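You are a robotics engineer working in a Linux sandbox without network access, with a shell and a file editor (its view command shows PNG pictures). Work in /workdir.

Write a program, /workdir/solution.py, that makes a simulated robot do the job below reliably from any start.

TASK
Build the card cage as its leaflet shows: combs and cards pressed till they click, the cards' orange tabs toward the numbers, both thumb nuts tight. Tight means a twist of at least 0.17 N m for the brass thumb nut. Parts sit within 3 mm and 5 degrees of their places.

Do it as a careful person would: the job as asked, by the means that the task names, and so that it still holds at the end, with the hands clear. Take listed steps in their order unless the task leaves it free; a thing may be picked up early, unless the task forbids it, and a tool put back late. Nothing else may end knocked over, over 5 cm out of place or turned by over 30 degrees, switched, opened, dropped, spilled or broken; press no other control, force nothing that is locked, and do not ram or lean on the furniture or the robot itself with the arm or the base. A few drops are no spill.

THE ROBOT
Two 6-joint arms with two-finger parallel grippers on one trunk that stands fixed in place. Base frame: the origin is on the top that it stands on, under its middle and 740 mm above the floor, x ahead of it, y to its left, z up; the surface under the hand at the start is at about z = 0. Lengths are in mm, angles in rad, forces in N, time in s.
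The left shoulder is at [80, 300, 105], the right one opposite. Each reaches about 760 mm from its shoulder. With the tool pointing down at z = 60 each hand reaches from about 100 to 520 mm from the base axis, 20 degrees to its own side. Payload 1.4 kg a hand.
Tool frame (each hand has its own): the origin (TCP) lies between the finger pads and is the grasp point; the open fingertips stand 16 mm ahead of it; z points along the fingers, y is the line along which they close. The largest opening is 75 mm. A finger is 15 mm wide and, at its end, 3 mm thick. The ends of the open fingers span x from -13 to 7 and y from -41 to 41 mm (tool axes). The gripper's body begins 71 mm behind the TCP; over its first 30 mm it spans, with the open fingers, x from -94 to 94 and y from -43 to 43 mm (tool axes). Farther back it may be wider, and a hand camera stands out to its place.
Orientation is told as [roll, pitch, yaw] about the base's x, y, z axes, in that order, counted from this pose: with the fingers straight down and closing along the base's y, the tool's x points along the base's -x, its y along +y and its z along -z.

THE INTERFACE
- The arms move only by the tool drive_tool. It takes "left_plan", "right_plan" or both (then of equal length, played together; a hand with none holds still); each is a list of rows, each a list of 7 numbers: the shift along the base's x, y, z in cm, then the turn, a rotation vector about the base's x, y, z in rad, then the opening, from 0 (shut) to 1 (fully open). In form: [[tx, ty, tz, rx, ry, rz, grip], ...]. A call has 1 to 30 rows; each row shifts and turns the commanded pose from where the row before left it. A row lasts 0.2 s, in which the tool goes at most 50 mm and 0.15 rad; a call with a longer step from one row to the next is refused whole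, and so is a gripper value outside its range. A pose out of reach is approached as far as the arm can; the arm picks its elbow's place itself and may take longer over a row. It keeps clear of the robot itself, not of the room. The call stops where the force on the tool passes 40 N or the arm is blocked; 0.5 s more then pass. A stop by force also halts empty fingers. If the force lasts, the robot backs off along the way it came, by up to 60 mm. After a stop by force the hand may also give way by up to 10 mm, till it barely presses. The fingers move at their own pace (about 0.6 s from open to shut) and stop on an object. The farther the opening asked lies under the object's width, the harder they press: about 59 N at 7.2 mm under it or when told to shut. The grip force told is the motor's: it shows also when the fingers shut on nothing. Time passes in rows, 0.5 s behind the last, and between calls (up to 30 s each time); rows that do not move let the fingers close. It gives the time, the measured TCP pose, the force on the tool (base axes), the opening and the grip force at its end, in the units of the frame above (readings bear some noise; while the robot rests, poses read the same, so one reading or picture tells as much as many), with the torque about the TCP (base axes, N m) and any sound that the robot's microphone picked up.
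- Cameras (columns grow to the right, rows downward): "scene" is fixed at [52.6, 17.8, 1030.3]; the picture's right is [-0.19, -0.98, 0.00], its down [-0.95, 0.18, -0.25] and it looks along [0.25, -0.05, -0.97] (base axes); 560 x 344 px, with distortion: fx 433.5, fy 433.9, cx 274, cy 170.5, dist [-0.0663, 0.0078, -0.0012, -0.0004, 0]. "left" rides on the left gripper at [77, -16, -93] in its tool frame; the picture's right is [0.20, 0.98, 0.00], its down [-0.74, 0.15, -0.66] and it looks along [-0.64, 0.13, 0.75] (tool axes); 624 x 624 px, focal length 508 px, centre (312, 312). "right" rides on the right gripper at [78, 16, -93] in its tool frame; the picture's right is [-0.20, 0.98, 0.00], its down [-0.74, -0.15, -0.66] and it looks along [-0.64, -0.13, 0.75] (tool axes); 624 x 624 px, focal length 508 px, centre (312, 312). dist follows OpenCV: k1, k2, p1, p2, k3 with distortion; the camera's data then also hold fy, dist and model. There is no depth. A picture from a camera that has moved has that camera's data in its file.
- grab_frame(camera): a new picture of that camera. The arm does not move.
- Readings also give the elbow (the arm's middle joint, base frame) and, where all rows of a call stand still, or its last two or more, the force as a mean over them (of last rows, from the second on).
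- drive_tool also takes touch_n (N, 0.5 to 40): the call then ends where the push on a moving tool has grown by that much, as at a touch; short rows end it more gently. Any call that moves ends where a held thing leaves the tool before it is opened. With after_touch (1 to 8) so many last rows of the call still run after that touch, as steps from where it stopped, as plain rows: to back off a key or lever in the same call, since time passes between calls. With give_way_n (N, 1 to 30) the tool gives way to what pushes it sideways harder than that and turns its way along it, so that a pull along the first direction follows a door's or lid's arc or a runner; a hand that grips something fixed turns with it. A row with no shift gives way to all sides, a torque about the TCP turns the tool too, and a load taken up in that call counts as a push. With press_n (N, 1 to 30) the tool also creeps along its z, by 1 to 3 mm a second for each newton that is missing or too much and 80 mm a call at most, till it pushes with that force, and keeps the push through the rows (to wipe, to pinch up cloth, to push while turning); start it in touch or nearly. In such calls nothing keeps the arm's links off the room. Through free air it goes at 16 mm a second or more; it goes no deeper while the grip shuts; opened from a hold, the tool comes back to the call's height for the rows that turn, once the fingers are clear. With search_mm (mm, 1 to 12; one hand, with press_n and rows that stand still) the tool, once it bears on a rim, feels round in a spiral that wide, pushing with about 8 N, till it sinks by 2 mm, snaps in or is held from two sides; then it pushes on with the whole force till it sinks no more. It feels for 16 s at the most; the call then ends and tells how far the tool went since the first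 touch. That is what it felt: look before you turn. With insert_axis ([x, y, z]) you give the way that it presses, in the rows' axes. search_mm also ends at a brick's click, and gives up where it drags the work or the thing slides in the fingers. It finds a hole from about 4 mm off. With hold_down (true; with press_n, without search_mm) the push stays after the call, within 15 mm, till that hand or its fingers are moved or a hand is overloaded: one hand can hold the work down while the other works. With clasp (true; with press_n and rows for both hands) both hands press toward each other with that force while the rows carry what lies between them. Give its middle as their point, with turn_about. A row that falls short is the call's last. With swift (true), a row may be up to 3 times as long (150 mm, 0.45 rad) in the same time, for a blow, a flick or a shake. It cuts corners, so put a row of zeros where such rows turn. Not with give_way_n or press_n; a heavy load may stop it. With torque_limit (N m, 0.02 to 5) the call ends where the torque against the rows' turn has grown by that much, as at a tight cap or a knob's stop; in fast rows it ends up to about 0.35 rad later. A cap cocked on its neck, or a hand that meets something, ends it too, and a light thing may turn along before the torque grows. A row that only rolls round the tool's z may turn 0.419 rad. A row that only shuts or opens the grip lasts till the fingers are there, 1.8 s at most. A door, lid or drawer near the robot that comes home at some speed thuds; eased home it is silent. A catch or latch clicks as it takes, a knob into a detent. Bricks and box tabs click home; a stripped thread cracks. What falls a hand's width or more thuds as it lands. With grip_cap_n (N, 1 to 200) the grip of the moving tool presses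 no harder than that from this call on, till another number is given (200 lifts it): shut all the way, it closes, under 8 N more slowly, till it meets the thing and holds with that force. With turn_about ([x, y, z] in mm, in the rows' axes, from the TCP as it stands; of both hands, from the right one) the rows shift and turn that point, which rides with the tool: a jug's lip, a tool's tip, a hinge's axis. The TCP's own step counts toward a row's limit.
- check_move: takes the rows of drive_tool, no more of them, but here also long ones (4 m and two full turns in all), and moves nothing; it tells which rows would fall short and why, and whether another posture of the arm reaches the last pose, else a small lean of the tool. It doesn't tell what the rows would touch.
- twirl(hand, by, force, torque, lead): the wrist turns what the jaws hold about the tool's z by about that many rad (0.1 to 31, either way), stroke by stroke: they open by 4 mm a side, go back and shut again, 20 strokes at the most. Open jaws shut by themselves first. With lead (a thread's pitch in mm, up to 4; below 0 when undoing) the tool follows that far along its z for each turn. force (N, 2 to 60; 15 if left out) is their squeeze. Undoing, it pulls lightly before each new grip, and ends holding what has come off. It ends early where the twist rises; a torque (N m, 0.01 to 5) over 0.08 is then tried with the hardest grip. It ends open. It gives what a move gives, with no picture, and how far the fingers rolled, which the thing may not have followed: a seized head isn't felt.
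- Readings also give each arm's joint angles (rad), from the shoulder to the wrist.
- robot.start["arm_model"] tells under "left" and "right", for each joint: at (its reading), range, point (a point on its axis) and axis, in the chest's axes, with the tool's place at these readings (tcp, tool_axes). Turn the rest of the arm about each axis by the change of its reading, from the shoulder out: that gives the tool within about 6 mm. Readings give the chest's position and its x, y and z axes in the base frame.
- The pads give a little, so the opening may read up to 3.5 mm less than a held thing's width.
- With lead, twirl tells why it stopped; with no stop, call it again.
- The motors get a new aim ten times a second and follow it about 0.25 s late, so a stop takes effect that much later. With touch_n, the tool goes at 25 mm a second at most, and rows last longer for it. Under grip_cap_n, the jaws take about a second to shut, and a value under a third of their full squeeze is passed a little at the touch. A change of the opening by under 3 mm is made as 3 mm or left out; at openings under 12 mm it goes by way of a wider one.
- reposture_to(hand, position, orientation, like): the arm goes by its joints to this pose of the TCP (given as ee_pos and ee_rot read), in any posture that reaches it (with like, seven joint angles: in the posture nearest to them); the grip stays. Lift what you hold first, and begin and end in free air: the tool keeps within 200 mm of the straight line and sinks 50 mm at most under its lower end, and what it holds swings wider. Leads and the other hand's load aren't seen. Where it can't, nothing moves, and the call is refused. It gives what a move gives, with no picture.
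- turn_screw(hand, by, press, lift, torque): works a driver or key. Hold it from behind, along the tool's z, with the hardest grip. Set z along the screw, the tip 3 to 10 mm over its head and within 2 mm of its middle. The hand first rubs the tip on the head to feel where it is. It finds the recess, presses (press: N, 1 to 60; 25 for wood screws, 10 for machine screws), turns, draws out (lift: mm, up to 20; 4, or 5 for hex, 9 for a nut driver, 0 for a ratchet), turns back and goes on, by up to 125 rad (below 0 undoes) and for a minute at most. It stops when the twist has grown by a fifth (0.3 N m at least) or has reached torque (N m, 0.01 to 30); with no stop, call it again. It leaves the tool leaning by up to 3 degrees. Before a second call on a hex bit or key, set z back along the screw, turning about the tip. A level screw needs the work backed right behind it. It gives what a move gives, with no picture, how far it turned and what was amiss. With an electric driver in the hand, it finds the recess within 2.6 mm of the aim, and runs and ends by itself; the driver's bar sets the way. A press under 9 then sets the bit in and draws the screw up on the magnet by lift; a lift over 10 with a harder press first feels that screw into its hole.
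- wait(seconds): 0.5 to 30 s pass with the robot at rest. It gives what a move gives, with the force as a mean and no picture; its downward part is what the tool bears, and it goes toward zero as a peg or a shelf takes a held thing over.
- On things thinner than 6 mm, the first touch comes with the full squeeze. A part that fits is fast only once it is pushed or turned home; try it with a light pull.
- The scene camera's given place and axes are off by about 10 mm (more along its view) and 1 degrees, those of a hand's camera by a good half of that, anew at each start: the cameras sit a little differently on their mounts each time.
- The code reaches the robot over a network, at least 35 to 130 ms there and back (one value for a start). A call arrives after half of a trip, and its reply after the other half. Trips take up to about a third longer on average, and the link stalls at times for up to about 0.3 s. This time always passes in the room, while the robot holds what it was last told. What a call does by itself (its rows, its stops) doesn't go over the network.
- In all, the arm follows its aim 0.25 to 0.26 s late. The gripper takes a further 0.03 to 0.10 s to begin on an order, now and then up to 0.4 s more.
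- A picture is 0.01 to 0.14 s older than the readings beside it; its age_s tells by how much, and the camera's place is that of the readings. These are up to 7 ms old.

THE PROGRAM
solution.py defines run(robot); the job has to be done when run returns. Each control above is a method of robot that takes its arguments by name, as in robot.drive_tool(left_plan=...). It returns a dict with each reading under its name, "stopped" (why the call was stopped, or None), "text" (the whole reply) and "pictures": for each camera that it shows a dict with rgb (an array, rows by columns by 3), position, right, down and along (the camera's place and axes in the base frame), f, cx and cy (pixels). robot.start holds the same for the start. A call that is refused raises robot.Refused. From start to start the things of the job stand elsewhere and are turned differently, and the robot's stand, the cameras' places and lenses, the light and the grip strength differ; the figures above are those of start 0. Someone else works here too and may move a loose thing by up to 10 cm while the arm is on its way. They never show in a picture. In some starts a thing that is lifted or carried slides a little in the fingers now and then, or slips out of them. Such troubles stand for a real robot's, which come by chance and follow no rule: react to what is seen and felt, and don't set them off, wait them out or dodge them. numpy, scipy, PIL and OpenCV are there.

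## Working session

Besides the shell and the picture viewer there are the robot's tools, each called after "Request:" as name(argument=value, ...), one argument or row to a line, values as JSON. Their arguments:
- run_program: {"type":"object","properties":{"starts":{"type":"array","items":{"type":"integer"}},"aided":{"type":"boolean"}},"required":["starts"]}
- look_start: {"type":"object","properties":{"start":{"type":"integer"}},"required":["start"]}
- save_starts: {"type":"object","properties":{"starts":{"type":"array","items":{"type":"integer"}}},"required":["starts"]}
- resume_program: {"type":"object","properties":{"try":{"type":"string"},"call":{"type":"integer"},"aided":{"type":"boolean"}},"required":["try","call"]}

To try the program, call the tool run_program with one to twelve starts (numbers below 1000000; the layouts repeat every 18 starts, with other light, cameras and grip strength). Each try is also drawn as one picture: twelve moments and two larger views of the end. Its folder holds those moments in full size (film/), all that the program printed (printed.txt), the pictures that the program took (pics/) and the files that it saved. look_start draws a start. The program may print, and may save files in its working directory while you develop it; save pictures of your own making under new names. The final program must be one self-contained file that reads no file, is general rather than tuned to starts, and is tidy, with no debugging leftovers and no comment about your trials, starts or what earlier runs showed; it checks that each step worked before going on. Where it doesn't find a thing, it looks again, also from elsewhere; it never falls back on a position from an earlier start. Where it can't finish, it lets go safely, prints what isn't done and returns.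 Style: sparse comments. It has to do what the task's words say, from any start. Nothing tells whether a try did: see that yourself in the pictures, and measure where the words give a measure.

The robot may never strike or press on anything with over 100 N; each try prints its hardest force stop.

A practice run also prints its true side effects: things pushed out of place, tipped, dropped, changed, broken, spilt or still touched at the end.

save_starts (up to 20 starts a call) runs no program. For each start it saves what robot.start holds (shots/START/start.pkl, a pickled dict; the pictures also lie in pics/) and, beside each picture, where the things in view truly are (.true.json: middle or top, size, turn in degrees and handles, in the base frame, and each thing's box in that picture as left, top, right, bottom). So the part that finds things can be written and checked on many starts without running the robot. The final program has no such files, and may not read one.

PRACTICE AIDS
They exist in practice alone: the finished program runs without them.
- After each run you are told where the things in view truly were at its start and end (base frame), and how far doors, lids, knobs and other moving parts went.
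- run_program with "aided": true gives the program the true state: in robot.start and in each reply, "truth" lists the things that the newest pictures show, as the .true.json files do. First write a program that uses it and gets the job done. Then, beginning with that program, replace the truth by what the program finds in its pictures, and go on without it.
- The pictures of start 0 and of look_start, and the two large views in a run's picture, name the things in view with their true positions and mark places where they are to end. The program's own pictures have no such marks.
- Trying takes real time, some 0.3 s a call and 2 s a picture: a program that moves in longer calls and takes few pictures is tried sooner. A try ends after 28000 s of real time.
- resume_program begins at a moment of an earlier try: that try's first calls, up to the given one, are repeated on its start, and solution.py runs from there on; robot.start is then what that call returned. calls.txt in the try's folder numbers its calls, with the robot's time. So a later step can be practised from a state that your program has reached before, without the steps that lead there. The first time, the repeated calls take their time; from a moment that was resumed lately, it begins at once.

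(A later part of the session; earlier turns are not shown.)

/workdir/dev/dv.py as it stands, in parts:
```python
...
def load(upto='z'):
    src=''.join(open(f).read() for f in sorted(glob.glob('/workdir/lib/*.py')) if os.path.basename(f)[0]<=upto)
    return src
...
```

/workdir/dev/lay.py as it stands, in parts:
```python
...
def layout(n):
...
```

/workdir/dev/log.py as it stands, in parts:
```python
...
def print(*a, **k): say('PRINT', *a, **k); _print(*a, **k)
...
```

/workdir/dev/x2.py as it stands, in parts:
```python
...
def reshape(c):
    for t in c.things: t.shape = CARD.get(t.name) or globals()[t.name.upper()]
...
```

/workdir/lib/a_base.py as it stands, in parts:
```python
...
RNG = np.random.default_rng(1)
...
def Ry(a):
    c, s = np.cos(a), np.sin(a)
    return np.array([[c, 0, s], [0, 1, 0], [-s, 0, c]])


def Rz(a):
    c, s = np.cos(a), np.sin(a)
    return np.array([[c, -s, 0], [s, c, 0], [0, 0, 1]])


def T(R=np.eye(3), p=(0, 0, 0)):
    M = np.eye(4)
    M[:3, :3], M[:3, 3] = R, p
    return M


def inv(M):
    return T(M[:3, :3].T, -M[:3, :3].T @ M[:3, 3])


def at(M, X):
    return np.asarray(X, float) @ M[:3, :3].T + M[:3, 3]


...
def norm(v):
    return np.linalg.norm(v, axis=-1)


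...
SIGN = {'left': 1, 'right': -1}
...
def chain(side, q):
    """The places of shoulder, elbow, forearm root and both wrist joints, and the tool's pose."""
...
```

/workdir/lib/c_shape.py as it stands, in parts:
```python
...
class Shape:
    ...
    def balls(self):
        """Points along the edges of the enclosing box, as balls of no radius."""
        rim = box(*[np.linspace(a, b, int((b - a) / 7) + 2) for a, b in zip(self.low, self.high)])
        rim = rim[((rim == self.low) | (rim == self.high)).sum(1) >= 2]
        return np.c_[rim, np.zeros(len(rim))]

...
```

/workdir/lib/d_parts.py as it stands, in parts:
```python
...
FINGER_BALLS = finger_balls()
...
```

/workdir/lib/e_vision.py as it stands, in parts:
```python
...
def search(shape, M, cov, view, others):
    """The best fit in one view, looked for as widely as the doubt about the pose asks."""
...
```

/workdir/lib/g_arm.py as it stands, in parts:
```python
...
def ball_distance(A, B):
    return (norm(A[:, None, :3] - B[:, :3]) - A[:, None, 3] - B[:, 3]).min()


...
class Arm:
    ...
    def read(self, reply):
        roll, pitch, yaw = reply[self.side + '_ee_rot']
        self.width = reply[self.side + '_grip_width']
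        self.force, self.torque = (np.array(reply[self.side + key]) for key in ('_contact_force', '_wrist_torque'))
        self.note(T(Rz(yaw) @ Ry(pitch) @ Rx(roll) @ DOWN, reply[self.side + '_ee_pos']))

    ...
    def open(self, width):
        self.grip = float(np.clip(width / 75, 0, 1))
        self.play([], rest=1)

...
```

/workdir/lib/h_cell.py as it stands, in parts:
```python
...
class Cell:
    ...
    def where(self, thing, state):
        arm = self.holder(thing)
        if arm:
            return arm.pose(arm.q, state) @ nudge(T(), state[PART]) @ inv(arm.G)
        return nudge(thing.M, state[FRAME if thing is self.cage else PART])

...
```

```bash
cd /workdir; cat lib/l_handle.py lib/m_job.py; cat dev/log.py
```

```text
# ---------------------------------------------------------------- handling parts

IN_HAND = spread([2.5, .7, 2.5], [.02, .04, .02])
SLID = spread([9, 1, 7], [.03, .15, .03])
CREEP = spread([.4, .1, .4], [.002, .005, .002])


def watch(cell, *arms):
    """Looks at the part in work with some arms' cameras; tells whether any saw it."""
    return any([cell.sight(cell.observe(arm), cell.part) for arm in arms])


def lose(cell, part):
    for arm in cell.arms:
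        arm.held = None
    cell.things.remove(part)
    cell.part = None
    raise Trouble('the %s is not where it was' % part.name)


def seek(cell, part):
    """Looks for a part round its last known place, and then all over the table."""
    low, high = patch(cell)
    rounds, views = [((low, high), 3), ((low, high), 6)], []
    if part.M is not None:
        near = np.clip(part.centre[:2] - 170, low, high - 200), np.clip(part.centre[:2] + 170, low + 200, high)
        rounds = [(near, 2), (near, 4)] + rounds
    for corners, times in rounds:
        if not find(cell, [part], cell.scan(*corners, times, views), *corners, fallen=True):
            part.fresh = True
            return
    raise Trouble('the %s is nowhere to be seen' % part.name)


def gripping(arm, hold):
    return max(.2, hold.width - 5) < arm.width < hold.width + 5


def check_grip(cell, arm):
    if not gripping(arm, arm.hold):
        lose(cell, arm.held)


def locate(cell, *arms):
    """Finds anew how a held part sits between the fingers."""
    part = cell.part
    check_grip(cell, cell.holder(part))
    cell.cov[PART, PART] += CREEP
    if watch(cell, *arms):
        return True
    cell.focus(part, SLID)
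    return watch(cell, *arms)


def reach_for(cell, part, hold):
    """Brings open fingers round a part, guided by their camera, and shuts them."""
    arm, stand, planned = hold.arm, stand_of(cell, part), part.M

    def goal(away=0):
        return back(part.M @ hold.G @ hold.askew, away)

    arm.open(hold.width + hold.spare)
    arm.move(arm.solve(goal(APPROACH)))
    if cell.holder(part):
        cell.forget(arm.slack, spread(4, .012))
    else:
        cell.focus(part, part.kind.doubt + spread(2.5, .01))
    trusted, part.fresh = part.fresh or cell.holder(part), False
    if not watch(cell, arm) and not trusted:
        lose(cell, part)
    if stand:
        stand.M = part.M
    if not cell.holder(part) and norm(gap(part.M, planned)[:3]) > 12:
        raise Trouble('the %s has moved' % part.name)
    arm.glide(goal(18))
    arm.settle(goal(18))
    watch(cell, arm)
    arm.settle(goal(18), 1)
    if arm.glide(goal(1.5), 4, touch_n=12)['stopped'] and gap(goal(), arm.tool)[:3] @ arm.tool[:3, 2] > 4:
        raise Trouble('the fingers met something')
    arm.settle(goal(), 1, tries=2)
    arm.shut()


def take(cell, part, hold):
    arm = hold.arm
    arm.other.park()
    reach_for(cell, part, hold)
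    if not gripping(arm, hold):
        lose(cell, part)
    height, part.home = rise(cell, part), part.M
    arm.held, arm.hold, arm.G = part, hold, hold.G
    cell.focus(part, IN_HAND)
    arm.glide(moved(arm.tool, 12 * UP), 3)
    arm.glide(moved(arm.tool, (height - 12) * UP))
    locate(cell, arm)


def let_go(arm, spare):
    arm.held = None
    arm.open(arm.hold.width + spare)
    withdraw(arm, APPROACH)


def withdraw(arm, by):
    """Backs the fingers off as far as the arm can, up to some length."""
    for length in (by, by * .7, by * .4):
        if ease(arm, [back(arm.tool, length)], -.02):
            arm.glide(back(arm.tool, 10), 3)
            arm.glide(back(arm.tool, length - 10))
            return


def hand_over(cell, part, q, hold):
    giver, taker = cell.holder(part), hold.arm
    taker.park()
    giver.move(q)
    locate(cell, giver)
    reach_for(cell, part, hold)
    if not gripping(taker, hold):
        raise Trouble('the other hand missed the %s' % part.name)
    taker.held, taker.hold, taker.G = part, hold, hold.G
    let_go(giver, 20)
    giver.park()
    cell.focus(part, IN_HAND)
    locate(cell, taker)


def relabel(arm, G):
    """Counts a held part as the likeness of itself that G holds."""
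    arm.G, arm.held.M = G, arm.tool @ inv(G)


def relax(arm, force=3):
    """Leaves just a light, straight push on a held part."""
    for _ in range(4):
        arm.push(force, arm.held.centre)
        if norm(arm.force - force * UP) < 5:
            break


def set_down(cell, part, places):
    """Puts a part down at the first of some places that its hand can get to, picking it up first if need be."""
    for place, start in itertools.product(places, first_holds(cell, part)[:4]):
        if best_hold(start.arm, part, place, Grasp(0, start.G, start.width), LIFT, (14,)):
            break
    else:
        raise Trouble('no place for the %s' % part.name)
    arm = start.arm
    if not arm.held:
        take(cell, part, start)
    end = best_hold(arm, part, place, Grasp(0, arm.G, start.width), LIFT, (14, 8))
    if not end:
        raise Trouble('the %s sits askew' % part.name)
    relabel(arm, end.G)
    arm.move(arm.solve(moved(place, 30 * UP) @ arm.G))
    locate(cell, arm)
    arm.settle(moved(place, 20 * UP) @ arm.G)
    arm.glide(moved(place, -3 * UP) @ arm.G, 3, touch_n=7)
    relax(arm)
    let_go(arm, end.spare)
    part.M, part.hemmed = T(place[:3, :3], [*part.M[:2, 3], place[2, 3]]), None


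def fetch(cell, part, goal):
    """Gets a part into a hand that can put it at a goal; gives that arm."""
    for _ in range(7):
        way, arm = plan(cell, part, goal), cell.holder(part)
        if not way:
            set_down(cell, part, free_places(cell, part))
        elif not arm:
            take(cell, part, way.first)
        elif way.meeting:
            hand_over(cell, part, *way.meeting)
        else:
            relabel(arm, way.last.G)
            arm.hold = way.last
            return arm
    raise Trouble('no hold on the %s will do' % part.name)


def recover(cell):
    """Frees both hands after a mishap."""
    for arm in cell.arms:
        if arm.held and not gripping(arm, arm.hold):
            with contextlib.suppress(Trouble):
                lose(cell, arm.held)
    for arm in sorted(cell.arms, key=lambda arm: bool(arm.held)):
        with contextlib.suppress(Trouble):
            if arm.held:
                for _ in range(6):
                    if arm.clearance([arm.q], load=arm.load).min() < 10:
                        arm.glide(moved(arm.tool, 20 * UP), 4, touch_n=20)
            elif arm.clearance([arm.q]).min() < 12:
                if not arm.grip:
                    arm.open(arm.width + 10)
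                withdraw(arm, APPROACH)


# ---------------------------------------------------------------- the job

FORCES = (10, 16, 22, 26, 30, 34, 37, 40, 46)
TIGHT, LEAD = .3, .8


def offset(part, goal):
    """How far a part is beside a goal, and how far above it."""
    d = at(inv(goal) @ part.M, part.kind.points) - part.kind.points
    return norm(d[:, :2]).max(), d[:, 2].mean()


def second_eye(cell, arm, part, goal, tools):
    """Sets the other arm's camera to watch a part and its seat from the side; gives the arms that see them."""
    corners, mine = box(*zip(part.shape.low, part.shape.high)), arm.camera(arm.q)[:3, 2]
    points = np.vstack([at(part.M, corners), at(goal, corners[1::2]), at(cell.cage.M, box((-48, 48), (-108, 108), [36]))])
    aimed = cell.aim(arm.other, points, 200, lambda C, q: 2 * abs(C[:3, 2] @ mine), ignore=[part],
                     passing=[arm.solve(tool) for tool in tools])
    return [arm.other, arm] if aimed else [arm]


def follow(cell, eyes):
    if not locate(cell, *eyes):
        raise Trouble('the %s is not to be seen in the hand' % cell.part.name)


def line_up(cell, eyes, goal, within):
    arm = eyes[-1]
    for k in range(7):
        beside, above = offset(arm.held, goal)
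        if beside < within * (1 + k / 8) and abs(above) < 2.2:
            return
        arm.glide(goal @ arm.G, 4, **({'touch_n': 10} if above > 5 else {}))
        arm.settle(goal @ arm.G, .6, at(inv(arm.G), arm.held.kind.points), 3)
        follow(cell, eyes)
    raise Trouble('the %s does not line up' % arm.held.name)


def enter(cell, eyes, goal):
    """Lowers a held part till it rests on its seat; tells whether it found its way in."""
    arm, part = eyes[-1], cell.part
    for _ in range(8):
        height = max(-3, offset(part, goal)[1] - 32)
        arm.glide(moved(goal, height * UP) @ arm.G, 2.5, touch_n=8)
        follow(cell, eyes)
        above = offset(part, goal)[1]
        if above > part.kind.caught or above < 7.5:
            break
    return above < part.kind.caught


def press(cell, arm):
    """Pushes a held part down ever harder, till it clicks."""
    part, clicks = arm.held, cell.clicks
    for force in FORCES:
        stopped = arm.push(force, at(part.M, np.mean(part.kind.points, 0)))['stopped']
        if cell.clicks > clicks or stopped:
            break


def insert(cell, arm, goal):
    """Carries a held part to its seat, puts it in, lets go and checks it."""
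    part, kind = arm.held, arm.held.kind
    hover = moved(goal, (kind.stages[0][0] + 10) * UP)
    arm.other.park()
    arm.move(arm.solve(hover @ arm.G))
    eyes = second_eye(cell, arm, part, goal, [goal @ arm.G, back(goal @ arm.G, APPROACH)])
    cell.focus(part, SLID)
    follow(cell, eyes)
    if not ease(arm, [goal @ arm.G, hover @ arm.G], 0) or room_for(arm, part, [arm.solve(goal @ arm.G)], arm.width) < 1:
        raise Trouble('the %s has slid in the fingers' % part.name)
    clicks = cell.clicks
    for attempt in range(4):
        aim = moved(goal, RNG.normal(0, .3 * attempt, 3) * (1, 1, 0))
        for height, within in kind.stages[-1 if attempt else 0:]:
            line_up(cell, eyes, moved(aim, height * UP), within)
        if enter(cell, eyes, aim):
            break
        arm.glide(moved(arm.tool, 5 * UP), 3)
    else:
        raise Trouble('the %s does not go in' % part.name)
    if not kind.clicks:
        relax(arm, 7)
    elif cell.clicks == clicks:
        press(cell, arm)
    relax(arm)
    let_go(arm, arm.hold.spare)
    cell.focus(part, spread(2, .015))
    if not watch(cell, *eyes):
        lose(cell, part)
    beside, above = offset(part, goal)
    if beside > 2.5 or above > kind.seated or kind.clicks and cell.clicks == clicks:
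        raise Trouble('the %s is not home' % part.name)


def twist(arm):
    return arm.torque @ UP


def tighten(cell, nut, goal):
    """Runs a nut down its stud, stroke by stroke under a light grip, and then tightens it by feel."""
    nut.M = moved(goal, offset(nut, goal)[1] * UP)
    holds = turning_holds(cell, nut)
    arm, width, free, snug = holds[0].arm, holds[0].width, [], False
    arm.hold = holds[0]
    arm.other.park()
    arm.open(width + 12)
    arm.move(arm.solve(back(nut.M @ holds[0].G, APPROACH)))
    cell.observe(arm)
    arm.glide(back(nut.M @ holds[0].G, 18))
    for stroke in range(60):
        if stroke % 3 == 0:
            cell.focus(nut, spread([.5, .5, 1.5], .005))
            watch(cell, arm)
            nut.M = moved(goal, max(0, offset(nut, goal)[1]) * UP)
        arm.settle(nut.M @ holds[0].G, 1)
        arm.shut(200 if snug else 12)
        if not gripping(arm, holds[0]):
            raise Trouble('the fingers missed the nut')
        start = arm.tool @ inv(holds[0].G)
        if snug:
            for turn in np.arange(1, 60) * .015:
                arm.play([arm.solve(arm.tool @ inv(holds[0].G) @ T(Rz(-.015)) @ holds[0].G)], rest=2)
                say('   tight', turn, arm.torque, arm.force, dd(arm.tool @ inv(holds[0].G), start))
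                if twist(arm) > TIGHT:
                    let_go(arm, 12)
                    return
        else:
            sunk = -LEAD / 48 * np.arange(len(holds)) - .5
            reply = arm.play([arm.solve(moved(start, z * UP) @ hold.G) for z, hold in zip(sunk, holds)], torque_limit=.12)
            snug = bool(reply['stopped'])
            say('  stroke', stroke, arm.torque, arm.force, arm.width, dd(arm.tool @ inv(holds[0].G), start), dd(nut.M, goal)[:3]); tru(cell, 'brass')
        arm.open(width + 10)
        behind = [hold for hold in holds if gap(arm.tool, nut.M @ hold.G)[5] < .05]
        arm.play([arm.solve(nut.M @ hold.G) for hold in behind[::-1]])
    raise Trouble('the nut does not get tight')


def choose(cell, spares, goals):
    """The one of some like parts that had best go in first."""
    def cost(order):
        places, total = [part.M for part in order], 0
        for part, goal in zip(order, goals):
            way = plan(cell, part, goal)
            total, part.M = total + (way.cost if way else 20), goal
        for part, M in zip(order, places):
            part.M = M
        return total

    known = [part for part in spares if part in cell.things]
    return min(itertools.permutations(known), key=cost)[0] if len(known) > 1 else (known or spares)[0]


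def rescue_nuts(cell):
    """Moves nuts into the open that the growing cage would shut in."""
    for nut in [thing for thing in cell.things if thing.kind is NUTS]:
        if nut.hemmed is None:
            nut.hemmed = hemmed_in(cell, nut)
        if nut.hemmed > 3 and any(hold.cost < nut.hemmed - 1 for hold in first_holds(cell, nut)):
            set_down(cell, nut, free_places(cell, nut))


def persist(cell, action, attempts=7):
    for left in range(attempts)[::-1]:
        try:
            return action()
        except (Trouble, cell.robot.Refused) as trouble:
            recover(cell)
            if not left:
                raise Trouble(trouble) from None
            print('trying again:', trouble)


def fit(cell, part, goal):
    if part not in cell.things:
        seek(cell, part)
    insert(cell, fetch(cell, part, goal), goal)


def build(cell, parts):
    for k, (name, shape, kind, seat) in list(enumerate(STEPS))[sum(part.done for part in parts):]:
        if kind in (COMBS, CARD_KIND):
            with contextlib.suppress(Trouble):
                persist(cell, lambda: rescue_nuts(cell), 3)
        goals = [cell.cage.M @ step[3] for step in STEPS[k:] if step[0] == name]
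        part = choose(cell, [part for part in parts if part.name == name and not part.done], goals)
        persist(cell, lambda: fit(cell, part, goals[0]))
        if kind is NUTS:
            persist(cell, lambda: tighten(cell, part, goals[0]), 3)
        part.M, part.done, cell.part = goals[0], True, None
        if kind is COMBS:
            cell.things.remove(part)
            cell.cage.shape = cell.cage.shape.joined(shape, seat)
        checkpoint(cell, parts, k)


def run(robot):
    cell, parts = Cell(robot), []
    try:
        parts = explore(cell)
        checkpoint(cell, parts, -1)
        build(cell, parts)
    except (Trouble, robot.Refused) as trouble:
        print('Stopped: %s. Not done: %s.' % (trouble, ', '.join(
            step[0] for step in STEPS[sum(part.done for part in parts):])))
    for arm in cell.arms:
        with contextlib.suppress(Trouble, robot.Refused):
            if arm.held:
                set_down(cell, arm.held, [arm.held.home] + free_places(cell, arm.held))
        with contextlib.suppress(Trouble, robot.Refused):
            arm.park()


import pickle, time, traceback, glob, sys
LOG = []
T0 = time.time()
_call, _look = Arm.call, Arm.look
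_print, _out = print, open('dev.txt', 'w')
def say(*a, **k): _print(*a, **k, file=_out, flush=True)
def print(*a, **k): say('PRINT', *a, **k); _print(*a, **k)
def call(self, control, **kw):
    r = _call(self, control, **kw)
    c = self.cell
    c.truth = r.get('truth') or getattr(c, 'truth', None)
    c.n = getattr(c, 'n', 0) + 1
    c.t = r['time']
    extra = [l for l in r['text'].split('\n') if l and 'joints allow' not in l and not l.startswith(('left_', 'right_', 'time', 'chest', 'stops so far'))]
    if extra or r['stopped']: say('   [%d] %s %s' % (c.n, self.side, control), [e[:150] for e in extra] or r['stopped'], self.force)
    return r
def look(self):
    got = {}
    robot = self.cell.robot
    class R:
        def __getattr__(s, k): return getattr(robot, k)
        def grab_frame(s, **kw):
            got['r'] = robot.grab_frame(**kw); return got['r']
    self.cell.robot = R()
    snap_log()
    try: v = _look(self)
    finally: self.cell.robot = robot
    c = self.cell
    c.n = getattr(c, 'n', 0) + 1
    c.truth = got['r'].get('truth') or getattr(c, 'truth', None)
    if got['r'].get('heard'): say('   heard in look', got['r']['heard'])
    pic = dict(v.picture); pic['rgb'] = None
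    LOG.append(dict(side=self.side, pic=pic, view=v, cell=c, n=c.n, q=self.q.copy(), width=self.width, truth=got['r'].get('truth'), held=self.held and self.held.name))
    v.index = len(LOG) - 1
    return v
def name_of(shape):
    for k, s in list(CARD.items()) + list(globals().items()):
        if s is shape and k not in ('shape', 's'): return k
    return 'CAGE'
def snap_log():
    if LOG and 'view' in LOG[-1]:
        e = LOG[-1]; v, c = e.pop('view'), e.pop('cell')
        e.update(C=v.C, white=np.array(v.white), covers=[(name_of(s), M) for s, M in v.covers], things=[(name_of(t.shape), t.M.copy(), t is c.part) for t in c.things], combs=(len(c.cage.shape.bulk) - len(CAGE.bulk)) if c.cage else 0)
_play = Arm.play
def play(self, *a, **k):
    snap_log(); return _play(self, *a, **k)
Arm.call, Arm.look, Arm.play = call, look, play
def save_log():
    snap_log(); pickle.dump(LOG, open('log.pkl', 'wb')); say('real time %.0f cpu %.0f' % (time.time() - T0, time.process_time()))
np.set_printoptions(precision=2, suppress=True, linewidth=200)
def dd(A, B): return gap(A, B) * [1, 1, 1, 57.3, 57.3, 57.3]
WORD = {'red card': 'power', 'black card': 'processor', 'green card': 'memory', 'blue card': 'video', 'yellow card': 'sound', 'white card': 'port', 'nut': 'brass'}
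def tru(cell, *words):
    for t in getattr(cell, 'truth', None) or []:
        if any(WORD.get(w, w) in t['name'] for w in words) and (not cell.part or norm(cell.part.centre - t['centre']) < 150): say('      truth', t['name'], t['centre'], t['yaw'], t['tilt'])
_sight = Cell.sight
def sight(self, view, thing, *a, **k):
    M = thing.M; fit = _sight(self, view, thing, *a, **k)
    if thing is not self.cage or not self.part:
        g = getattr(self, 'goal', None); near = g is not None and thing is self.part and norm(g[:2, 3] - thing.M[:2, 3]) < 25
        say('  pic %d [%d] %s %s' % (view.index, self.n, view.arm.side, thing.name), fit and '%d/%d %s' % (fit.found, fit.count, dd(fit.M, M).round(1)),
            'cage' if getattr(view, 'anchor', None) is not None else '', 'err %s' % dd(thing.M, g).round(1) if near else '')
    return fit
Cell.sight = sight
_refine = refine
def refine(shape, M, *a, **k):
    share, N = _refine(shape, M, *a, **k); say('    refine', name_of(shape), at(N, shape.middle).round(), 'tilt %.0f share %.2f' % (np.degrees(np.arccos(N[2, 2])), share)); return share, N
_push = Arm.push
def push(self, force, point):
    r = _push(self, force, point); g = getattr(self.cell, 'goal', None)
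    say('    push', force, 'F', self.force, 'T', self.torque, self.held and g is not None and dd(self.held.M, g).round(1)); return r
Arm.push = push
def desc(h): return '%s %.1f G%s z%s sp%d%s' % (h.arm.side[0], h.cost, h.G[:3, 3].round().astype(int), h.G[:3, 2].round(1), h.spare, ' skew %.2f %.0f' % (h.askew[2, 1], 16 - at(h.askew, [0, 0, 16])[2]) if h.askew[2, 3] else '')
def traced(name):
    f = globals()[name]
    def g(cell, *a, **k):
        say('>', name, '[%d] t=%.0f real=%.0f' % (getattr(cell, 'n', 0), getattr(cell, 't', 0), time.time() - T0), *[desc(x) if isinstance(x, Hold) else '%s %s' % (x.name, x.M is not None and x.centre.round()) if isinstance(x, Thing) else x.side if isinstance(x, Arm) else '' for x in a])
        if name in ('fit', 'tighten'): cell.goal = a[1]
        try: r = f(cell, *a, **k)
        except Trouble as e: say('<', name, 'TROUBLE', e); raise
        finally:
            if name in ('take', 'insert', 'hand_over', 'enter', 'set_down', 'tighten', 'reach_for') and cell.part:
                say('<', name, 'widths', [x.width for x in cell.arms], cell.part.centre.round(1)); tru(cell, cell.part.name)
        return r
    globals()[name] = g
for _n in ('fit', 'take', 'hand_over', 'set_down', 'insert', 'enter', 'press', 'seek', 'recover', 'tighten', 'reach_for', 'lose'): traced(_n)
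def named():
    d = {k: v for k, v in globals().items() if isinstance(v, (Shape, Kind, type))}; d.update({'CARD ' + k: v for k, v in CARD.items()}); return d
def checkpoint(cell, parts, k):
    ids = {id(v): n for n, v in named().items()}; ids[id(cell.robot)] = 'robot'
    class P(pickle.Pickler):
        def persistent_id(s, o): return ids.get(id(o))
    P(open('ck_%s.pkl' % k, 'wb')).dump((cell, parts)); say('CHECKPOINT', k, 'call', cell.n, 'time', cell.t); save_log()
def restore(robot, path):
    d = named(); d['robot'] = robot; run_, name = path.split('/')
    class U(pickle.Unpickler):
        def persistent_load(s, n): return d[n]
    return U(open(glob.glob('/workdir/runs/%s*/ck_%s.pkl' % (run_, name))[0], 'rb')).load()
RESUME = None
_run, _Cell, _explore = run, Cell, explore
def run(robot):
    global explore
    if RESUME:
        c, parts = restore(robot, RESUME)
        def explore(cell):
            cell.__dict__.update(c.__dict__)
            for arm in cell.arms: arm.cell = cell
            return parts
    try: _run(robot)
    except Exception: say(traceback.format_exc()); _print(traceback.format_exc()[-600:])
    finally: save_log()
```

Request:
run_program(
  starts=[0],
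  aided=true,
)

```text
start 0: the program ran to its end; ended at 26 s after 502 calls; force stops 0; side effects: none; picture: runs/028_start0/film.png
truly, at the start (base frame, mm): spacer pillar middle [303.0, -270.0, 38.0], turned -90.0 degrees; spacer pillar middle [303.0, -325.0, 38.0], turned -90.0 degrees; locking bar middle [217.0, -104.0, 13.0], turned -90.0 degrees; guide comb middle [302.0, -95.0, 18.0], turned -85.0 degrees; guide comb middle [262.0, -112.0, 18.0], turned -90.0 degrees; power card middle [418.0, -391.0, 37.0], turned -90.0 degrees; processor card middle [418.0, 79.0, 37.0], turned -90.0 degrees; memory card middle [418.0, 169.0, 37.0], turned -90.0 degrees; memory card middle [418.0, -301.0, 37.0], turned -90.0 degrees; video card middle [288.0, 89.0, 37.0], turned -90.0 degrees; sound card middle [418.0, 124.0, 37.0], turned -90.0 degrees; port card middle [418.0, -346.0, 37.0], turned -90.0 degrees; brass thumb nut middle [240.0, -363.0, 7.0], turned 34.0 degrees; brass thumb nut middle [137.0, -63.0, 7.0], turned 86.0 degrees; scrap tray middle [398.0, 315.0, 11.0], turned -90.0 degrees; cooling fan middle [374.0, 530.0, 62.0], turned -90.0 degrees
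truly, at the end (base frame, mm): spacer pillar middle [303.0, -270.0, 38.0], turned -90.0 degrees; spacer pillar middle [303.0, -325.0, 38.0], turned -90.0 degrees; locking bar middle [217.0, -104.0, 13.0], turned -90.0 degrees; guide comb middle [302.0, -95.0, 18.0], turned -85.0 degrees; guide comb middle [262.0, -112.0, 18.0], turned -90.0 degrees; power card middle [418.0, -391.0, 37.0], turned -90.0 degrees; processor card middle [418.0, 79.0, 37.0], turned -90.0 degrees; memory card middle [418.0, 169.0, 37.0], turned -90.0 degrees; memory card middle [418.0, -301.0, 37.0], turned -90.0 degrees; video card middle [288.0, 89.0, 37.0], turned -90.0 degrees; sound card middle [418.0, 124.0, 37.0], turned -90.0 degrees; port card middle [418.0, -346.0, 37.0], turned -90.0 degrees; brass thumb nut middle [240.0, -363.0, 7.0], turned 34.0 degrees; brass thumb nut middle [137.0, -63.0, 7.0], turned 86.0 degrees; scrap tray middle [398.0, 315.0, 11.0], turned -90.0 degrees; cooling fan middle [374.0, 530.0, 62.0], turned -90.0 degrees
500 57.08497381210327
```

```bash
cd /workdir; cat dev/t15.py; cat dev/dv.py | head -30; python3 - <<'E'
import pickle,re,collections
G=pickle.load(open('runs/028_start0/guard.pkl','rb'))
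c=collections.Counter()
for job,t in G:
    for m in re.findall(r'row \d+: ([^;)]*)',t): c[re.sub(r'[\d.]+','#',m)]+=1
print(c.most_common(20))
for job,t in G[:6]: print(list(job), t[:600]); print()
E
```

```text
exec(open('/workdir/dev/lay.py').read())
c,_=layout(0); out=[]
def sample(side, low, high):
    for _ in range(9999):
        M = T(Rotation.random(None, RNG).as_matrix(), RNG.uniform(low, high)); q = ik(side, M)
        if leeway(q) > .1 and M[2, 2] < .2: return q
def dist(A, qa, B, qb): return ball_distance(np.vstack(A.balls(qa, 75)[1:]), np.vstack(B.balls(qb, 75)[1:]))
t0=time.time()
while len(out) < 300 and time.time()-t0<120:
    A = c.arms[RNG.integers(2)]; B = A.other
    qa, qb = (sample(x.side, (200, -200, 50), (450, 200, 250)) for x in (A, B))
    if dist(A, qa, B, qb) > -5 or dist(A, qa, B, B.q) < 120: continue
    way = np.linspace(B.q, qb, 200); d = np.array([dist(A, qa, B, q) for q in way[::4]]); k0, k1 = 4 * np.argmax(d < 95), 4 * np.argmax(d < -5)
    if not 0 < k0 < k1: continue
    out.append({B.side:[B.q] * 6 + list(np.linspace(B.q, way[k0], 5)[1:]) + list(np.linspace(way[k0], way[k1], 21)[1:]), A.side:list(np.linspace(A.q, qa, 7)[1:]) + [qa] * 24})
n=len(out); t0=time.time()
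while len(out) < n+200 and time.time()-t0<120:
    A = c.arms[RNG.integers(2)]
    qa = sample(A.side, (-20, -420, 10), (200, 420, 120))
    def room(q):
        u, f, h = A.balls(q, 75); return min(box_distances(np.vstack([f, h]), TRUNK.bulk).min(), ball_distance(h, u))
    if room(qa) > -5 or A.balls(qa, 75)[2][:, 2].min() < 0: continue
    way = np.linspace(A.q, qa, 200); d = np.array([room(q) for q in way[::4]]); k0, k1 = 4 * np.argmax(d < 45), 4 * np.argmax(d < -5)
    if not 0 < k0 < k1: continue
    out.append({A.side:list(np.linspace(A.q, way[k0], 11)[1:]) + list(np.linspace(way[k0], way[k1], 21)[1:])})
print(n,len(out),room(A.q)); RNG.shuffle(out); pickle.dump(out,open('/workdir/tmp/probe.pkl','wb'))
import pickle,sys,time,glob,os,json
def load(upto='z'):
    src=''.join(open(f).read() for f in sorted(glob.glob('/workdir/lib/*.py')) if os.path.basename(f)[0]<=upto)
    return src
def bind(shape):
    out=[]
    for P,t in zip(shape.P,shape.tangent):
        found=None
        for k,(V,_) in enumerate(shape.solids):
            d=V-P; al=d@t; on=np.nonzero(np.linalg.norm(d-al[:,None]*t,axis=1)<1e-4)[0]
            lo=[j for j in on if al[j]<0]; hi=[j for j in on if al[j]>0]
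            if lo and hi: found=(k,lo[0],hi[0],-al[lo[0]]/(al[hi[0]]-al[lo[0]])); break
        out.append(found)
    return out
def refine(make,g,free,items,rounds=3,reach=(6,3),step=3.):
    "make(g)->(solids,marks); items: list of [M,M0,cov,views,others]"
    g=np.array(g,float)
    for it in range(rounds):
        sh=Shape(*make(g),step=step); bd=bind(sh); key={tuple(p):k for k,p in enumerate(sh.P)}
        def pts(g):
            S,K=make(g); return np.array([K[n][:3] if n<len(K) else S[b[0]][0][b[1]]*(1-b[3])+S[b[0]][0][b[2]]*b[3] for n,b in enumerate(bd)])
        dP=[(pts(g+np.eye(len(g))[j]*.01)-sh.P)/.01 for j in free]
        H=np.eye(len(free))*1e-1; b=np.zeros(len(free)); allr=[]; sh_=[]
        for item in items:
            f=Fit(sh,item[1],item[2],item[3],item[4],reach=reach,start=item[0]); item[0]=M=f.M; item[5:]=[f]; sh_.append(f.share)
            Js=[];rs=[]
            for view in item[3]:
                if id(view) not in f.trace: continue
                V,N,r,w,P=f.trace[id(view)]; idx=[key[tuple(p)] for p in P]; X=at(M,P)
                G=np.stack([((view.project(X+.1*e)-view.project(X))*N).sum(1)*10 for e in np.eye(3)],1)
[('the arm would meet the other arm', 123), ("the arm would meet the robot's body", 41)]
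['right'] every row is in reach

['right', 'left'] right hand would fall short: row 27, 28, 29, 30 (row 27: the arm would meet the other arm; short by 12.0 mm and 0.017 rad; another posture of the arm reaches the last pose)

['left', 'right'] left hand would fall short: row 24, 25, 26, 27, 28, 29, 30 (row 24: the arm would meet the other arm; short by 8.0 mm and 0.07 rad; another posture of the arm reaches the last pose)

['right', 'left'] every row is in reach

['right', 'left'] every row is in reach

['right'] every row is in reach
```

```bash
cd /workdir; cat > dev/t16.py <<'E'
exec(open('/workdir/dev/lay.py').read())
import re
c,_=layout(0)
G=pickle.load(open('/workdir/runs/028_start0/guard.pkl','rb'))
A={a.side:a for a in c.arms}
D=[]
for job,t in G:
    m=re.search(r'\(row (\d+): the arm would meet the (\w+)',t)
    k=int(m.group(1))-1 if m else None
    if len(job)==2:
        ql,qr=job['left'],job['right']
        if k is not None and m.group(2)!='other': continue
        if k is not None and k<10: print('early',k,t[:200]); continue
        D.append(('aa',k,ql,qr))
    else:
        s=list(job)[0]
        D.append(('ab',k,s,job[s],m and m.group(2)))
pickle.dump(D,open('/workdir/tmp/guardD.pkl','wb'))
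out=[]
for d in D:
    if d[0]=='aa':
        k=d[1] if d[1] is not None else 29
        L,R=A['left'].balls(d[2][k],75),A['right'].balls(d[3][k],75)
        nf=2*len(FINGER_BALLS)
        def parts(B): return dict(up=B[0],fore=B[1][:5],sw=B[1][5:],fing=B[2][:nf],palm=B[2][nf:nf+16],body=B[2][nf+16:nf+20],cam=B[2][nf+20:])
        L,R=parts(L),parts(R)
        ds=sorted((ball_distance(L[a],R[b]),a,b) for a in L for b in R)
        out.append((d[1] is not None,ds[0][0],ds[:3]))
for o in sorted([o for o in out if o[0]],key=lambda o:-o[1])[:45]: print('blocked',[(round(x),a,b) for x,a,b in o[2]])
print(np.percentile([o[1] for o in out if o[0]],[0,10,50,90,100]),np.percentile([o[1] for o in out if not o[0]],[0,10,50,90,100]), len(out))
E
python3 dev/t16.py
```

```text
blocked [(48, 'sw', 'fing'), (58, 'fore', 'fing'), (61, 'sw', 'palm')]
blocked [(47, 'fore', 'fore'), (55, 'fore', 'sw'), (58, 'fing', 'fing')]
blocked [(46, 'sw', 'fing'), (54, 'fing', 'fing'), (58, 'palm', 'fing')]
blocked [(46, 'fing', 'sw'), (57, 'fing', 'body'), (65, 'fing', 'fore')]
blocked [(45, 'fing', 'sw'), (54, 'fing', 'body'), (65, 'palm', 'body')]
blocked [(44, 'fing', 'sw'), (58, 'fing', 'body'), (66, 'fing', 'fore')]
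blocked [(43, 'fing', 'sw'), (55, 'fing', 'fing'), (56, 'fing', 'body')]
blocked [(41, 'fore', 'fing'), (48, 'sw', 'fing'), (61, 'body', 'fing')]
blocked [(39, 'fing', 'fing'), (48, 'fing', 'sw'), (51, 'fing', 'palm')]
blocked [(38, 'fore', 'sw'), (46, 'sw', 'sw'), (53, 'fore', 'body')]
blocked [(37, 'sw', 'sw'), (37, 'fore', 'fore'), (46, 'sw', 'fore')]
blocked [(36, 'cam', 'palm'), (39, 'cam', 'sw'), (41, 'cam', 'fing')]
blocked [(36, 'sw', 'fing'), (51, 'body', 'fing'), (53, 'fore', 'sw')]
blocked [(33, 'sw', 'cam'), (41, 'fore', 'sw'), (45, 'body', 'cam')]
blocked [(29, 'palm', 'sw'), (29, 'fing', 'sw'), (34, 'palm', 'fore')]
blocked [(29, 'palm', 'fing'), (35, 'fing', 'fing'), (41, 'palm', 'palm')]
blocked [(28, 'sw', 'sw'), (30, 'palm', 'fing'), (37, 'body', 'fing')]
blocked [(26, 'cam', 'fore'), (27, 'cam', 'palm'), (34, 'cam', 'sw')]
blocked [(24, 'sw', 'fing'), (33, 'fore', 'palm'), (33, 'fing', 'fing')]
blocked [(23, 'fing', 'palm'), (31, 'sw', 'fore'), (35, 'sw', 'sw')]
blocked [(22, 'sw', 'fing'), (35, 'body', 'fing'), (44, 'sw', 'palm')]
blocked [(22, 'palm', 'sw'), (23, 'fing', 'body'), (24, 'fing', 'sw')]
blocked [(22, 'palm', 'palm'), (26, 'fing', 'fing'), (28, 'fing', 'palm')]
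blocked [(18, 'sw', 'cam'), (31, 'body', 'cam'), (60, 'fore', 'cam')]
blocked [(18, 'fing', 'fing'), (24, 'palm', 'fing'), (44, 'sw', 'cam')]
blocked [(18, 'sw', 'fing'), (31, 'body', 'fing'), (33, 'fing', 'fing')]
blocked [(17, 'cam', 'fing'), (25, 'palm', 'fore'), (27, 'fing', 'fore')]
blocked [(17, 'fing', 'palm'), (30, 'fing', 'fing'), (31, 'fing', 'body')]
blocked [(16, 'palm', 'palm'), (22, 'palm', 'sw'), (23, 'palm', 'body')]
blocked [(14, 'fore', 'palm'), (17, 'fore', 'fing'), (35, 'fore', 'body')]
blocked [(14, 'fore', 'fore'), (26, 'sw', 'fing'), (28, 'fore', 'sw')]
blocked [(13, 'sw', 'cam'), (13, 'body', 'cam'), (15, 'palm', 'cam')]
blocked [(13, 'body', 'fing'), (19, 'palm', 'fing'), (25, 'sw', 'sw')]
blocked [(13, 'sw', 'fing'), (14, 'sw', 'palm'), (22, 'body', 'fing')]
blocked [(12, 'body', 'fing'), (25, 'sw', 'fing'), (30, 'palm', 'fing')]
blocked [(12, 'fore', 'palm'), (21, 'fore', 'body'), (22, 'fore', 'fing')]
blocked [(10, 'fing', 'fing'), (21, 'cam', 'sw'), (22, 'fing', 'palm')]
blocked [(10, 'fing', 'fing'), (24, 'fing', 'palm'), (32, 'sw', 'sw')]
blocked [(10, 'fore', 'fing'), (15, 'cam', 'fing'), (16, 'palm', 'fing')]
blocked [(9, 'palm', 'palm'), (16, 'fing', 'palm'), (24, 'palm', 'fing')]
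blocked [(9, 'fing', 'sw'), (16, 'cam', 'fore'), (18, 'palm', 'sw')]
blocked [(9, 'fing', 'sw'), (24, 'fing', 'body'), (32, 'fing', 'fore')]
blocked [(9, 'fing', 'fing'), (26, 'fing', 'palm'), (32, 'palm', 'fing')]
blocked [(8, 'fore', 'fing'), (17, 'fore', 'palm'), (35, 'sw', 'fing')]
blocked [(7, 'sw', 'fing'), (11, 'sw', 'palm'), (16, 'body', 'fing')]
[-15.04  -7.24   6.76  38.01  48.36] [-14.91 -11.55  -7.91  -5.62  -5.  ] 300
```

```bash
cd /workdir; cat > dev/t17.py <<'E'
exec(open('/workdir/dev/lay.py').read())
from scipy.optimize import least_squares
D=pickle.load(open('/workdir/tmp/guardD.pkl','rb'))
S=[]  # (label, ql, qr)
for d in D:
    if d[0]!='aa': continue
    k=d[1]
    if k is None: S+= [(0,d[2][j],d[3][j]) for j in (29,25,20)]
    else: S+=[(1,d[2][k],d[3][k]),(0,d[2][k-1],d[3][k-1])]+([(0,d[2][k-5],d[3][k-5])])
lab=np.array([s[0] for s in S])
CH={side:[chain(side,s[1+i]) for s in S] for i,side in enumerate(SIGN)}
J={s:np.array([c[0] for c in CH[s]]) for s in SIGN}; TL={s:np.array([c[1] for c in CH[s]]) for s in SIGN}
def seg(p1,q1,p2,q2):
    d1,d2,r=q1-p1,q2-p2,p1-p2
    a,e,f,c,b=(d1*d1).sum(-1)+1e-9,(d2*d2).sum(-1)+1e-9,(d2*r).sum(-1),(d1*r).sum(-1),(d1*d2).sum(-1)
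    s=np.clip((b*f-c*e)/(a*e-b*b+1e-9),0,1); t=np.clip((b*s+f)/e,0,1); s=np.clip((b*t-c)/a,0,1)
    return norm(p1+d1*s[:,None]-p2-d2*t[:,None])
def tp(s,p): return TL[s][:,:3,:3]@np.array(p)+TL[s][:,:3,3]
def caps(s,x):
    j=J[s]
    return [(j[:,0],j[:,1],x[0]),(j[:,2],j[:,3],x[1]),(j[:,3],j[:,4],x[2]),(tp(s,[x[3],0,x[4]]),tp(s,[x[5],0,x[6]]),x[7]),(tp(s,[x[8],0,x[9]]),tp(s,[x[10],0,x[11]]),x[12])]
def allp(x): return np.array([[seg(a[0],a[1],b[0],b[1])-a[2]-b[2] for b in caps('right',x)] for a in caps('left',x)])
def dist(x): return allp(x).reshape(25,-1).min(0)
def res(x):
    d=dist(x); return np.r_[np.where(lab==1,np.maximum(d+.5,0),np.maximum(.5-d,0)),.01*(x-x0)]
best=None
for k in range(12):
    x0=np.array([50,55,60,-44,-160,-44,-60,50,-20,-60,-10,0,20.])+RNG.normal(0,12,13)*(k>0)
    r=least_squares(res,x0,loss='soft_l1',f_scale=2,max_nfev=150)
    d=dist(r.x); print(round(r.cost),r.x.round(),((lab==1)&(d>3)).sum(),((lab==0)&(d<-3)).sum())
    if best is None or r.cost<best.cost: best=r
d=dist(best.x); P=allp(best.x).reshape(25,-1)
for i in np.argsort(-np.where(lab==1,d,-d))[:15]: print(lab[i],d[i].round(1),divmod(P[:,i].argmin(),5))
print(collections.Counter(tuple(sorted(divmod(int(P[:,i].argmin()),5))) for i in np.nonzero(lab)[0]))
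print(inv(TL['left'][0])@np.r_[J['left'][0,4],1])
E
timeout 500 python3 dev/t17.py
```

```text
2876 [  50.   50.   63.  -48. -148.  -25. -104.   66.  -18.  -44.   36.  -47.   23.] 47 40
2899 [  48.   50.   63.  -49. -146.  -25. -102.   65.  -35.  -99.   28.  -43.   28.] 48 39
3044 [  48.   52.   63.  -54. -134.  -11.  -88.   61.  -12.  -52.    1.  -15.   14.] 52 45
3045 [  51.   52.   63.  -53. -144.  -16.  -93.   64.  -19.  -59.   10.    5.   -2.] 51 45
2886 [  59.   50.   63.  -50. -149.  -25. -103.   65.  -23.  -51.   33.  -46.   25.] 48 39
2656 [  44.   50.   62.  -54. -144.  -16.  -85.   62.  -11.  -58.  125.  -89.  -15.] 51 45
3096 [  49.   49.   63.  -59. -148.  -10.  -80.   60.  -80.  -32.  150.   59.  -58.] 50 45
2957 [  53.   53.   66.  -52. -180.  -32.  -83.   52.  -13.  -72.   53.  -51.   18.] 48 43
3043 [  65.   52.   63.  -55. -131.  -11.  -88.   61.  -15.  -52.    2.  -16.   16.] 51 46
2683 [  56.   48.   66.  -10. -199.  114. -102.   -3.  -55. -107.   -8.  -61.   48.] 49 43
2662 [  46.   51.   62.  -52. -143.  -19.  -89.   63.  104. -102.    1.  -65.   -0.] 52 44
3014 [  49.   53.   62.  -58. -147.  -12.  -86.   61.  -45.  -65.   56.  103.  -50.] 52 42
1 67.7 (np.int64(3), np.int64(2))
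1 45.9 (np.int64(3), np.int64(2))
1 43.6 (np.int64(3), np.int64(3))
1 40.6 (np.int64(3), np.int64(3))
1 39.3 (np.int64(4), np.int64(3))
1 38.6 (np.int64(3), np.int64(3))
1 38.4 (np.int64(3), np.int64(2))
1 36.0 (np.int64(2), np.int64(3))
1 35.6 (np.int64(3), np.int64(3))
1 34.1 (np.int64(3), np.int64(3))
0 -29.8 (np.int64(2), np.int64(2))
1 29.1 (np.int64(3), np.int64(3))
0 -28.0 (np.int64(3), np.int64(3))
1 26.7 (np.int64(3), np.int64(2))
1 24.7 (np.int64(2), np.int64(3))
Counter({(3, 3): 39, (2, 3): 29, (2, 2): 10, (3, 4): 6, (1, 3): 4, (2, 4): 2, (1, 4): 1})
[ -44.     0.  -166.3    1. ]
```

```bash
cd /workdir; cat > dev/t18.py <<'E'
exec(open('/workdir/dev/lay.py').read())
import re
c,_=layout(0)
G=pickle.load(open('/workdir/runs/028_start0/guard.pkl','rb'))
A={a.side:a for a in c.arms}
def frames(side,q):
    j,tool=chain(side,q)
    R3=Rz(q[0])@Ry(q[1]+q[2]); R4=R3@Ry(q[3]); R5=R4@Rz(q[4])
    return T(R3,j[3]),T(R4,j[4]),T(R5,j[4]),tool
out=[]
for job,t in G:
    m=re.search(r'(\w+) hand would fall short.*?\(row (\d+): the arm would meet the other arm; short by ([\d.]+) mm and ([\d.]+)',t)
    if len(job)<2 or not m: continue
    k=int(m.group(2))-1; mover=list(job)[0]
    B={s:np.vstack(A[s].balls(job[s][k],75)) for s in job}
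    d=norm(B['left'][:,None,:3]-B['right'][:,:3])-B['left'][:,None,3]-B['right'][:,3]
    i,j=np.unravel_index(d.argmin(),d.shape)
    s='%3.0f k=%d %s %s'%(d.min(),k,m.group(1)==mover,t.count('fall short'))
    for side,n,p in (('left',i,B['right'][j]),('right',j,B['left'][i])):
        F=frames(side,job[side][k])
        if n==11: s+=' | %s sw: L4 %s L5 %s tool %s r%.0f'%(side[0],*[at(inv(f),p[:3]).round().astype(int) for f in F[1:]],p[3])
        elif n>11: s+=' | %s hand: tool %s r%.0f'%(side[0],at(inv(F[3]),p[:3]).round().astype(int),p[3])
        else: s+=' | %s %d: L3 %s r%.0f'%(side[0],n,at(inv(F[0]),p[:3]).round().astype(int),p[3])
    out.append((d.min(),s))
for o in sorted(out,reverse=True)[:40]: print(o[1])
E
python3 dev/t18.py
```

```text
 48 k=18 True 1 | l sw: L4 [-17 -22 106] L5 [-25 -12 106] tool [-143  -37 -191] r15 | r hand: tool [ 30 146 -99] r46
 47 k=19 True 1 | l 9: L3 [ -37 -134   32] r46 | r 10: L3 [133  28  27] r46
 46 k=20 True 1 | l sw: L4 [-19 -18 104] L5 [ -7 -25 104] tool [ -48 -107 -173] r15 | r hand: tool [-70 158 -73] r46
 46 k=16 True 1 | l hand: tool [ 64 -77  77] r46 | r sw: L4 [-11 -18  91] L5 [ 12 -17  91] tool [ -48  -93 -154] r2
 45 k=17 True 1 | l hand: tool [-117 -111   12] r46 | r sw: L4 [46 31 90] L5 [ 6 55 90] tool [-149   15 -160] r15
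 44 k=20 True 1 | l hand: tool [ -65 -151  -25] r46 | r sw: L4 [ -2 -36  98] L5 [-26 -26  98] tool [ -38 -101 -192] r15
 43 k=19 True 1 | l hand: tool [  -3 -147  -18] r46 | r sw: L4 [ 3 38 96] L5 [-22  31  96] tool [ -49 -101 -188] r15
 41 k=19 True 1 | l 10: L3 [ 74 -43  55] r15 | r hand: tool [ 28 137 -16] r46
 39 k=19 True 1 | l hand: tool [-23 -81  46] r15 | r hand: tool [-41  99 -88] r2
 38 k=19 True 1 | l 10: L3 [ 98 -65  54] r46 | r sw: L4 [ 8 98 85] L5 [-50  85  85] tool [-121   92 -216] r46
 37 k=21 True 1 | l sw: L4 [  21 -125   24] L5 [ -63 -110   24] tool [ -56 -112 -229] r46 | r sw: L4 [-21  23 125] L5 [-17  26 125] tool [ -34 -127 -183] r46
 36 k=18 True 1 | l hand: tool [103 -39 -28] r15 | r hand: tool [ -89   97 -127] r29
 36 k=20 True 1 | l sw: L4 [  3 -68  68] L5 [-60 -33  68] tool [-119   -4 -226] r15 | r hand: tool [-16 148 -69] r46
 33 k=21 True 1 | l sw: L4 [  7  -9 108] L5 [  9  -7 108] tool [-112  -83 -158] r29 | r hand: tool [  70  121 -100] r46
 29 k=22 True 1 | l hand: tool [-124  -13   -4] r46 | r sw: L4 [-28  74  43] L5 [-52  60  43] tool [-117  -12 -218] r15
 29 k=22 True 1 | l hand: tool [-118  -76  -89] r15 | r hand: tool [-91  30 -12] r15
 28 k=22 True 1 | l sw: L4 [ -5 -73  95] L5 [-67 -31  95] tool [-136   39 -233] r46 | r sw: L4 [72 94 21] L5 [ 14 118  21] tool [ -23  118 -152] r46
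 26 k=26 True 1 | l hand: tool [ 111 -111  -99] r46 | r 8: L3 [-85  21  97] r29
 24 k=24 True 1 | l sw: L4 [ 16 -47 -69] L5 [ 14 -47 -69] tool [ -17  -79 -152] r15 | r hand: tool [ -46 -131  -91] r46
 23 k=23 True 1 | l hand: tool [  -4 -103  -71] r15 | r hand: tool [-124   60  -87] r15
 22 k=21 True 1 | l sw: L4 [ 36 -35  66] L5 [-11 -49  66] tool [-126   10 -178] r15 | r hand: tool [-42 135 -67] r46
 22 k=21 True 1 | l hand: tool [-147   69  -49] r46 | r sw: L4 [48 40 55] L5 [13 61 55] tool [-105   55 -153] r15
 22 k=23 True 1 | l hand: tool [-108   19  -39] r15 | r hand: tool [-120  -50 -110] r15
 18 k=23 True 1 | l sw: L4 [ 27 -30  84] L5 [-14 -38  84] tool [ -73   87 -180] r29 | r hand: tool [172  15 -70] r46
 18 k=21 True 1 | l hand: tool [-93 -68 -70] r2 | r hand: tool [33 48 33] r15
 18 k=23 True 1 | l sw: L4 [ 42 -50  38] L5 [-14 -63  38] tool [ -41  -74 -180] r11 | r hand: tool [-101   59   11] r46
 17 k=27 True 1 | l hand: tool [130 -50 -84] r15 | r hand: tool [   1 -112  -66] r29
 17 k=24 True 1 | l hand: tool [  2 -88 -28] r15 | r hand: tool [-110   61  -94] r11
 16 k=25 True 1 | l hand: tool [-108   -3  -47] r15 | r hand: tool [ -91   63 -113] r15
 14 k=24 True 1 | l 10: L3 [ 14 -68  29] r15 | r hand: tool [-134   32  -30] r46
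 14 k=24 True 1 | l 9: L3 [ -44 -105    9] r46 | r 10: L3 [ 90 -36  41] r46
 13 k=26 True 1 | l sw: L4 [ 47 -45  60] L5 [ 45 -46  60] tool [ -42  -75 -121] r29 | r hand: tool [  75  100 -120] r46
 13 k=25 True 1 | l hand: tool [-124    9 -103] r15 | r hand: tool [ -5  95 -79] r20
 13 k=23 True 1 | l sw: L4 [ 53 -23  45] L5 [ 18 -55  45] tool [-113  -17 -149] r15 | r hand: tool [-135  -57  -38] r46
 12 k=21 True 1 | l hand: tool [-106    7 -124] r2 | r hand: tool [ 1 45 47] r20
 12 k=23 True 1 | l 10: L3 [ -6 -24 -68] r15 | r hand: tool [-127  -82 -104] r46
 10 k=23 True 1 | l hand: tool [ 13 -35  40] r15 | r hand: tool [-68 -69 -80] r2
 10 k=24 True 1 | l hand: tool [-80  86 -43] r15 | r hand: tool [-23  85 -82] r15
 10 k=27 True 1 | l 10: L3 [ 28 -54 -36] r15 | r hand: tool [-118  -97  -47] r46
  9 k=24 True 1 | l hand: tool [-110   51  -65] r15 | r hand: tool [ -97   62 -101] r15
```

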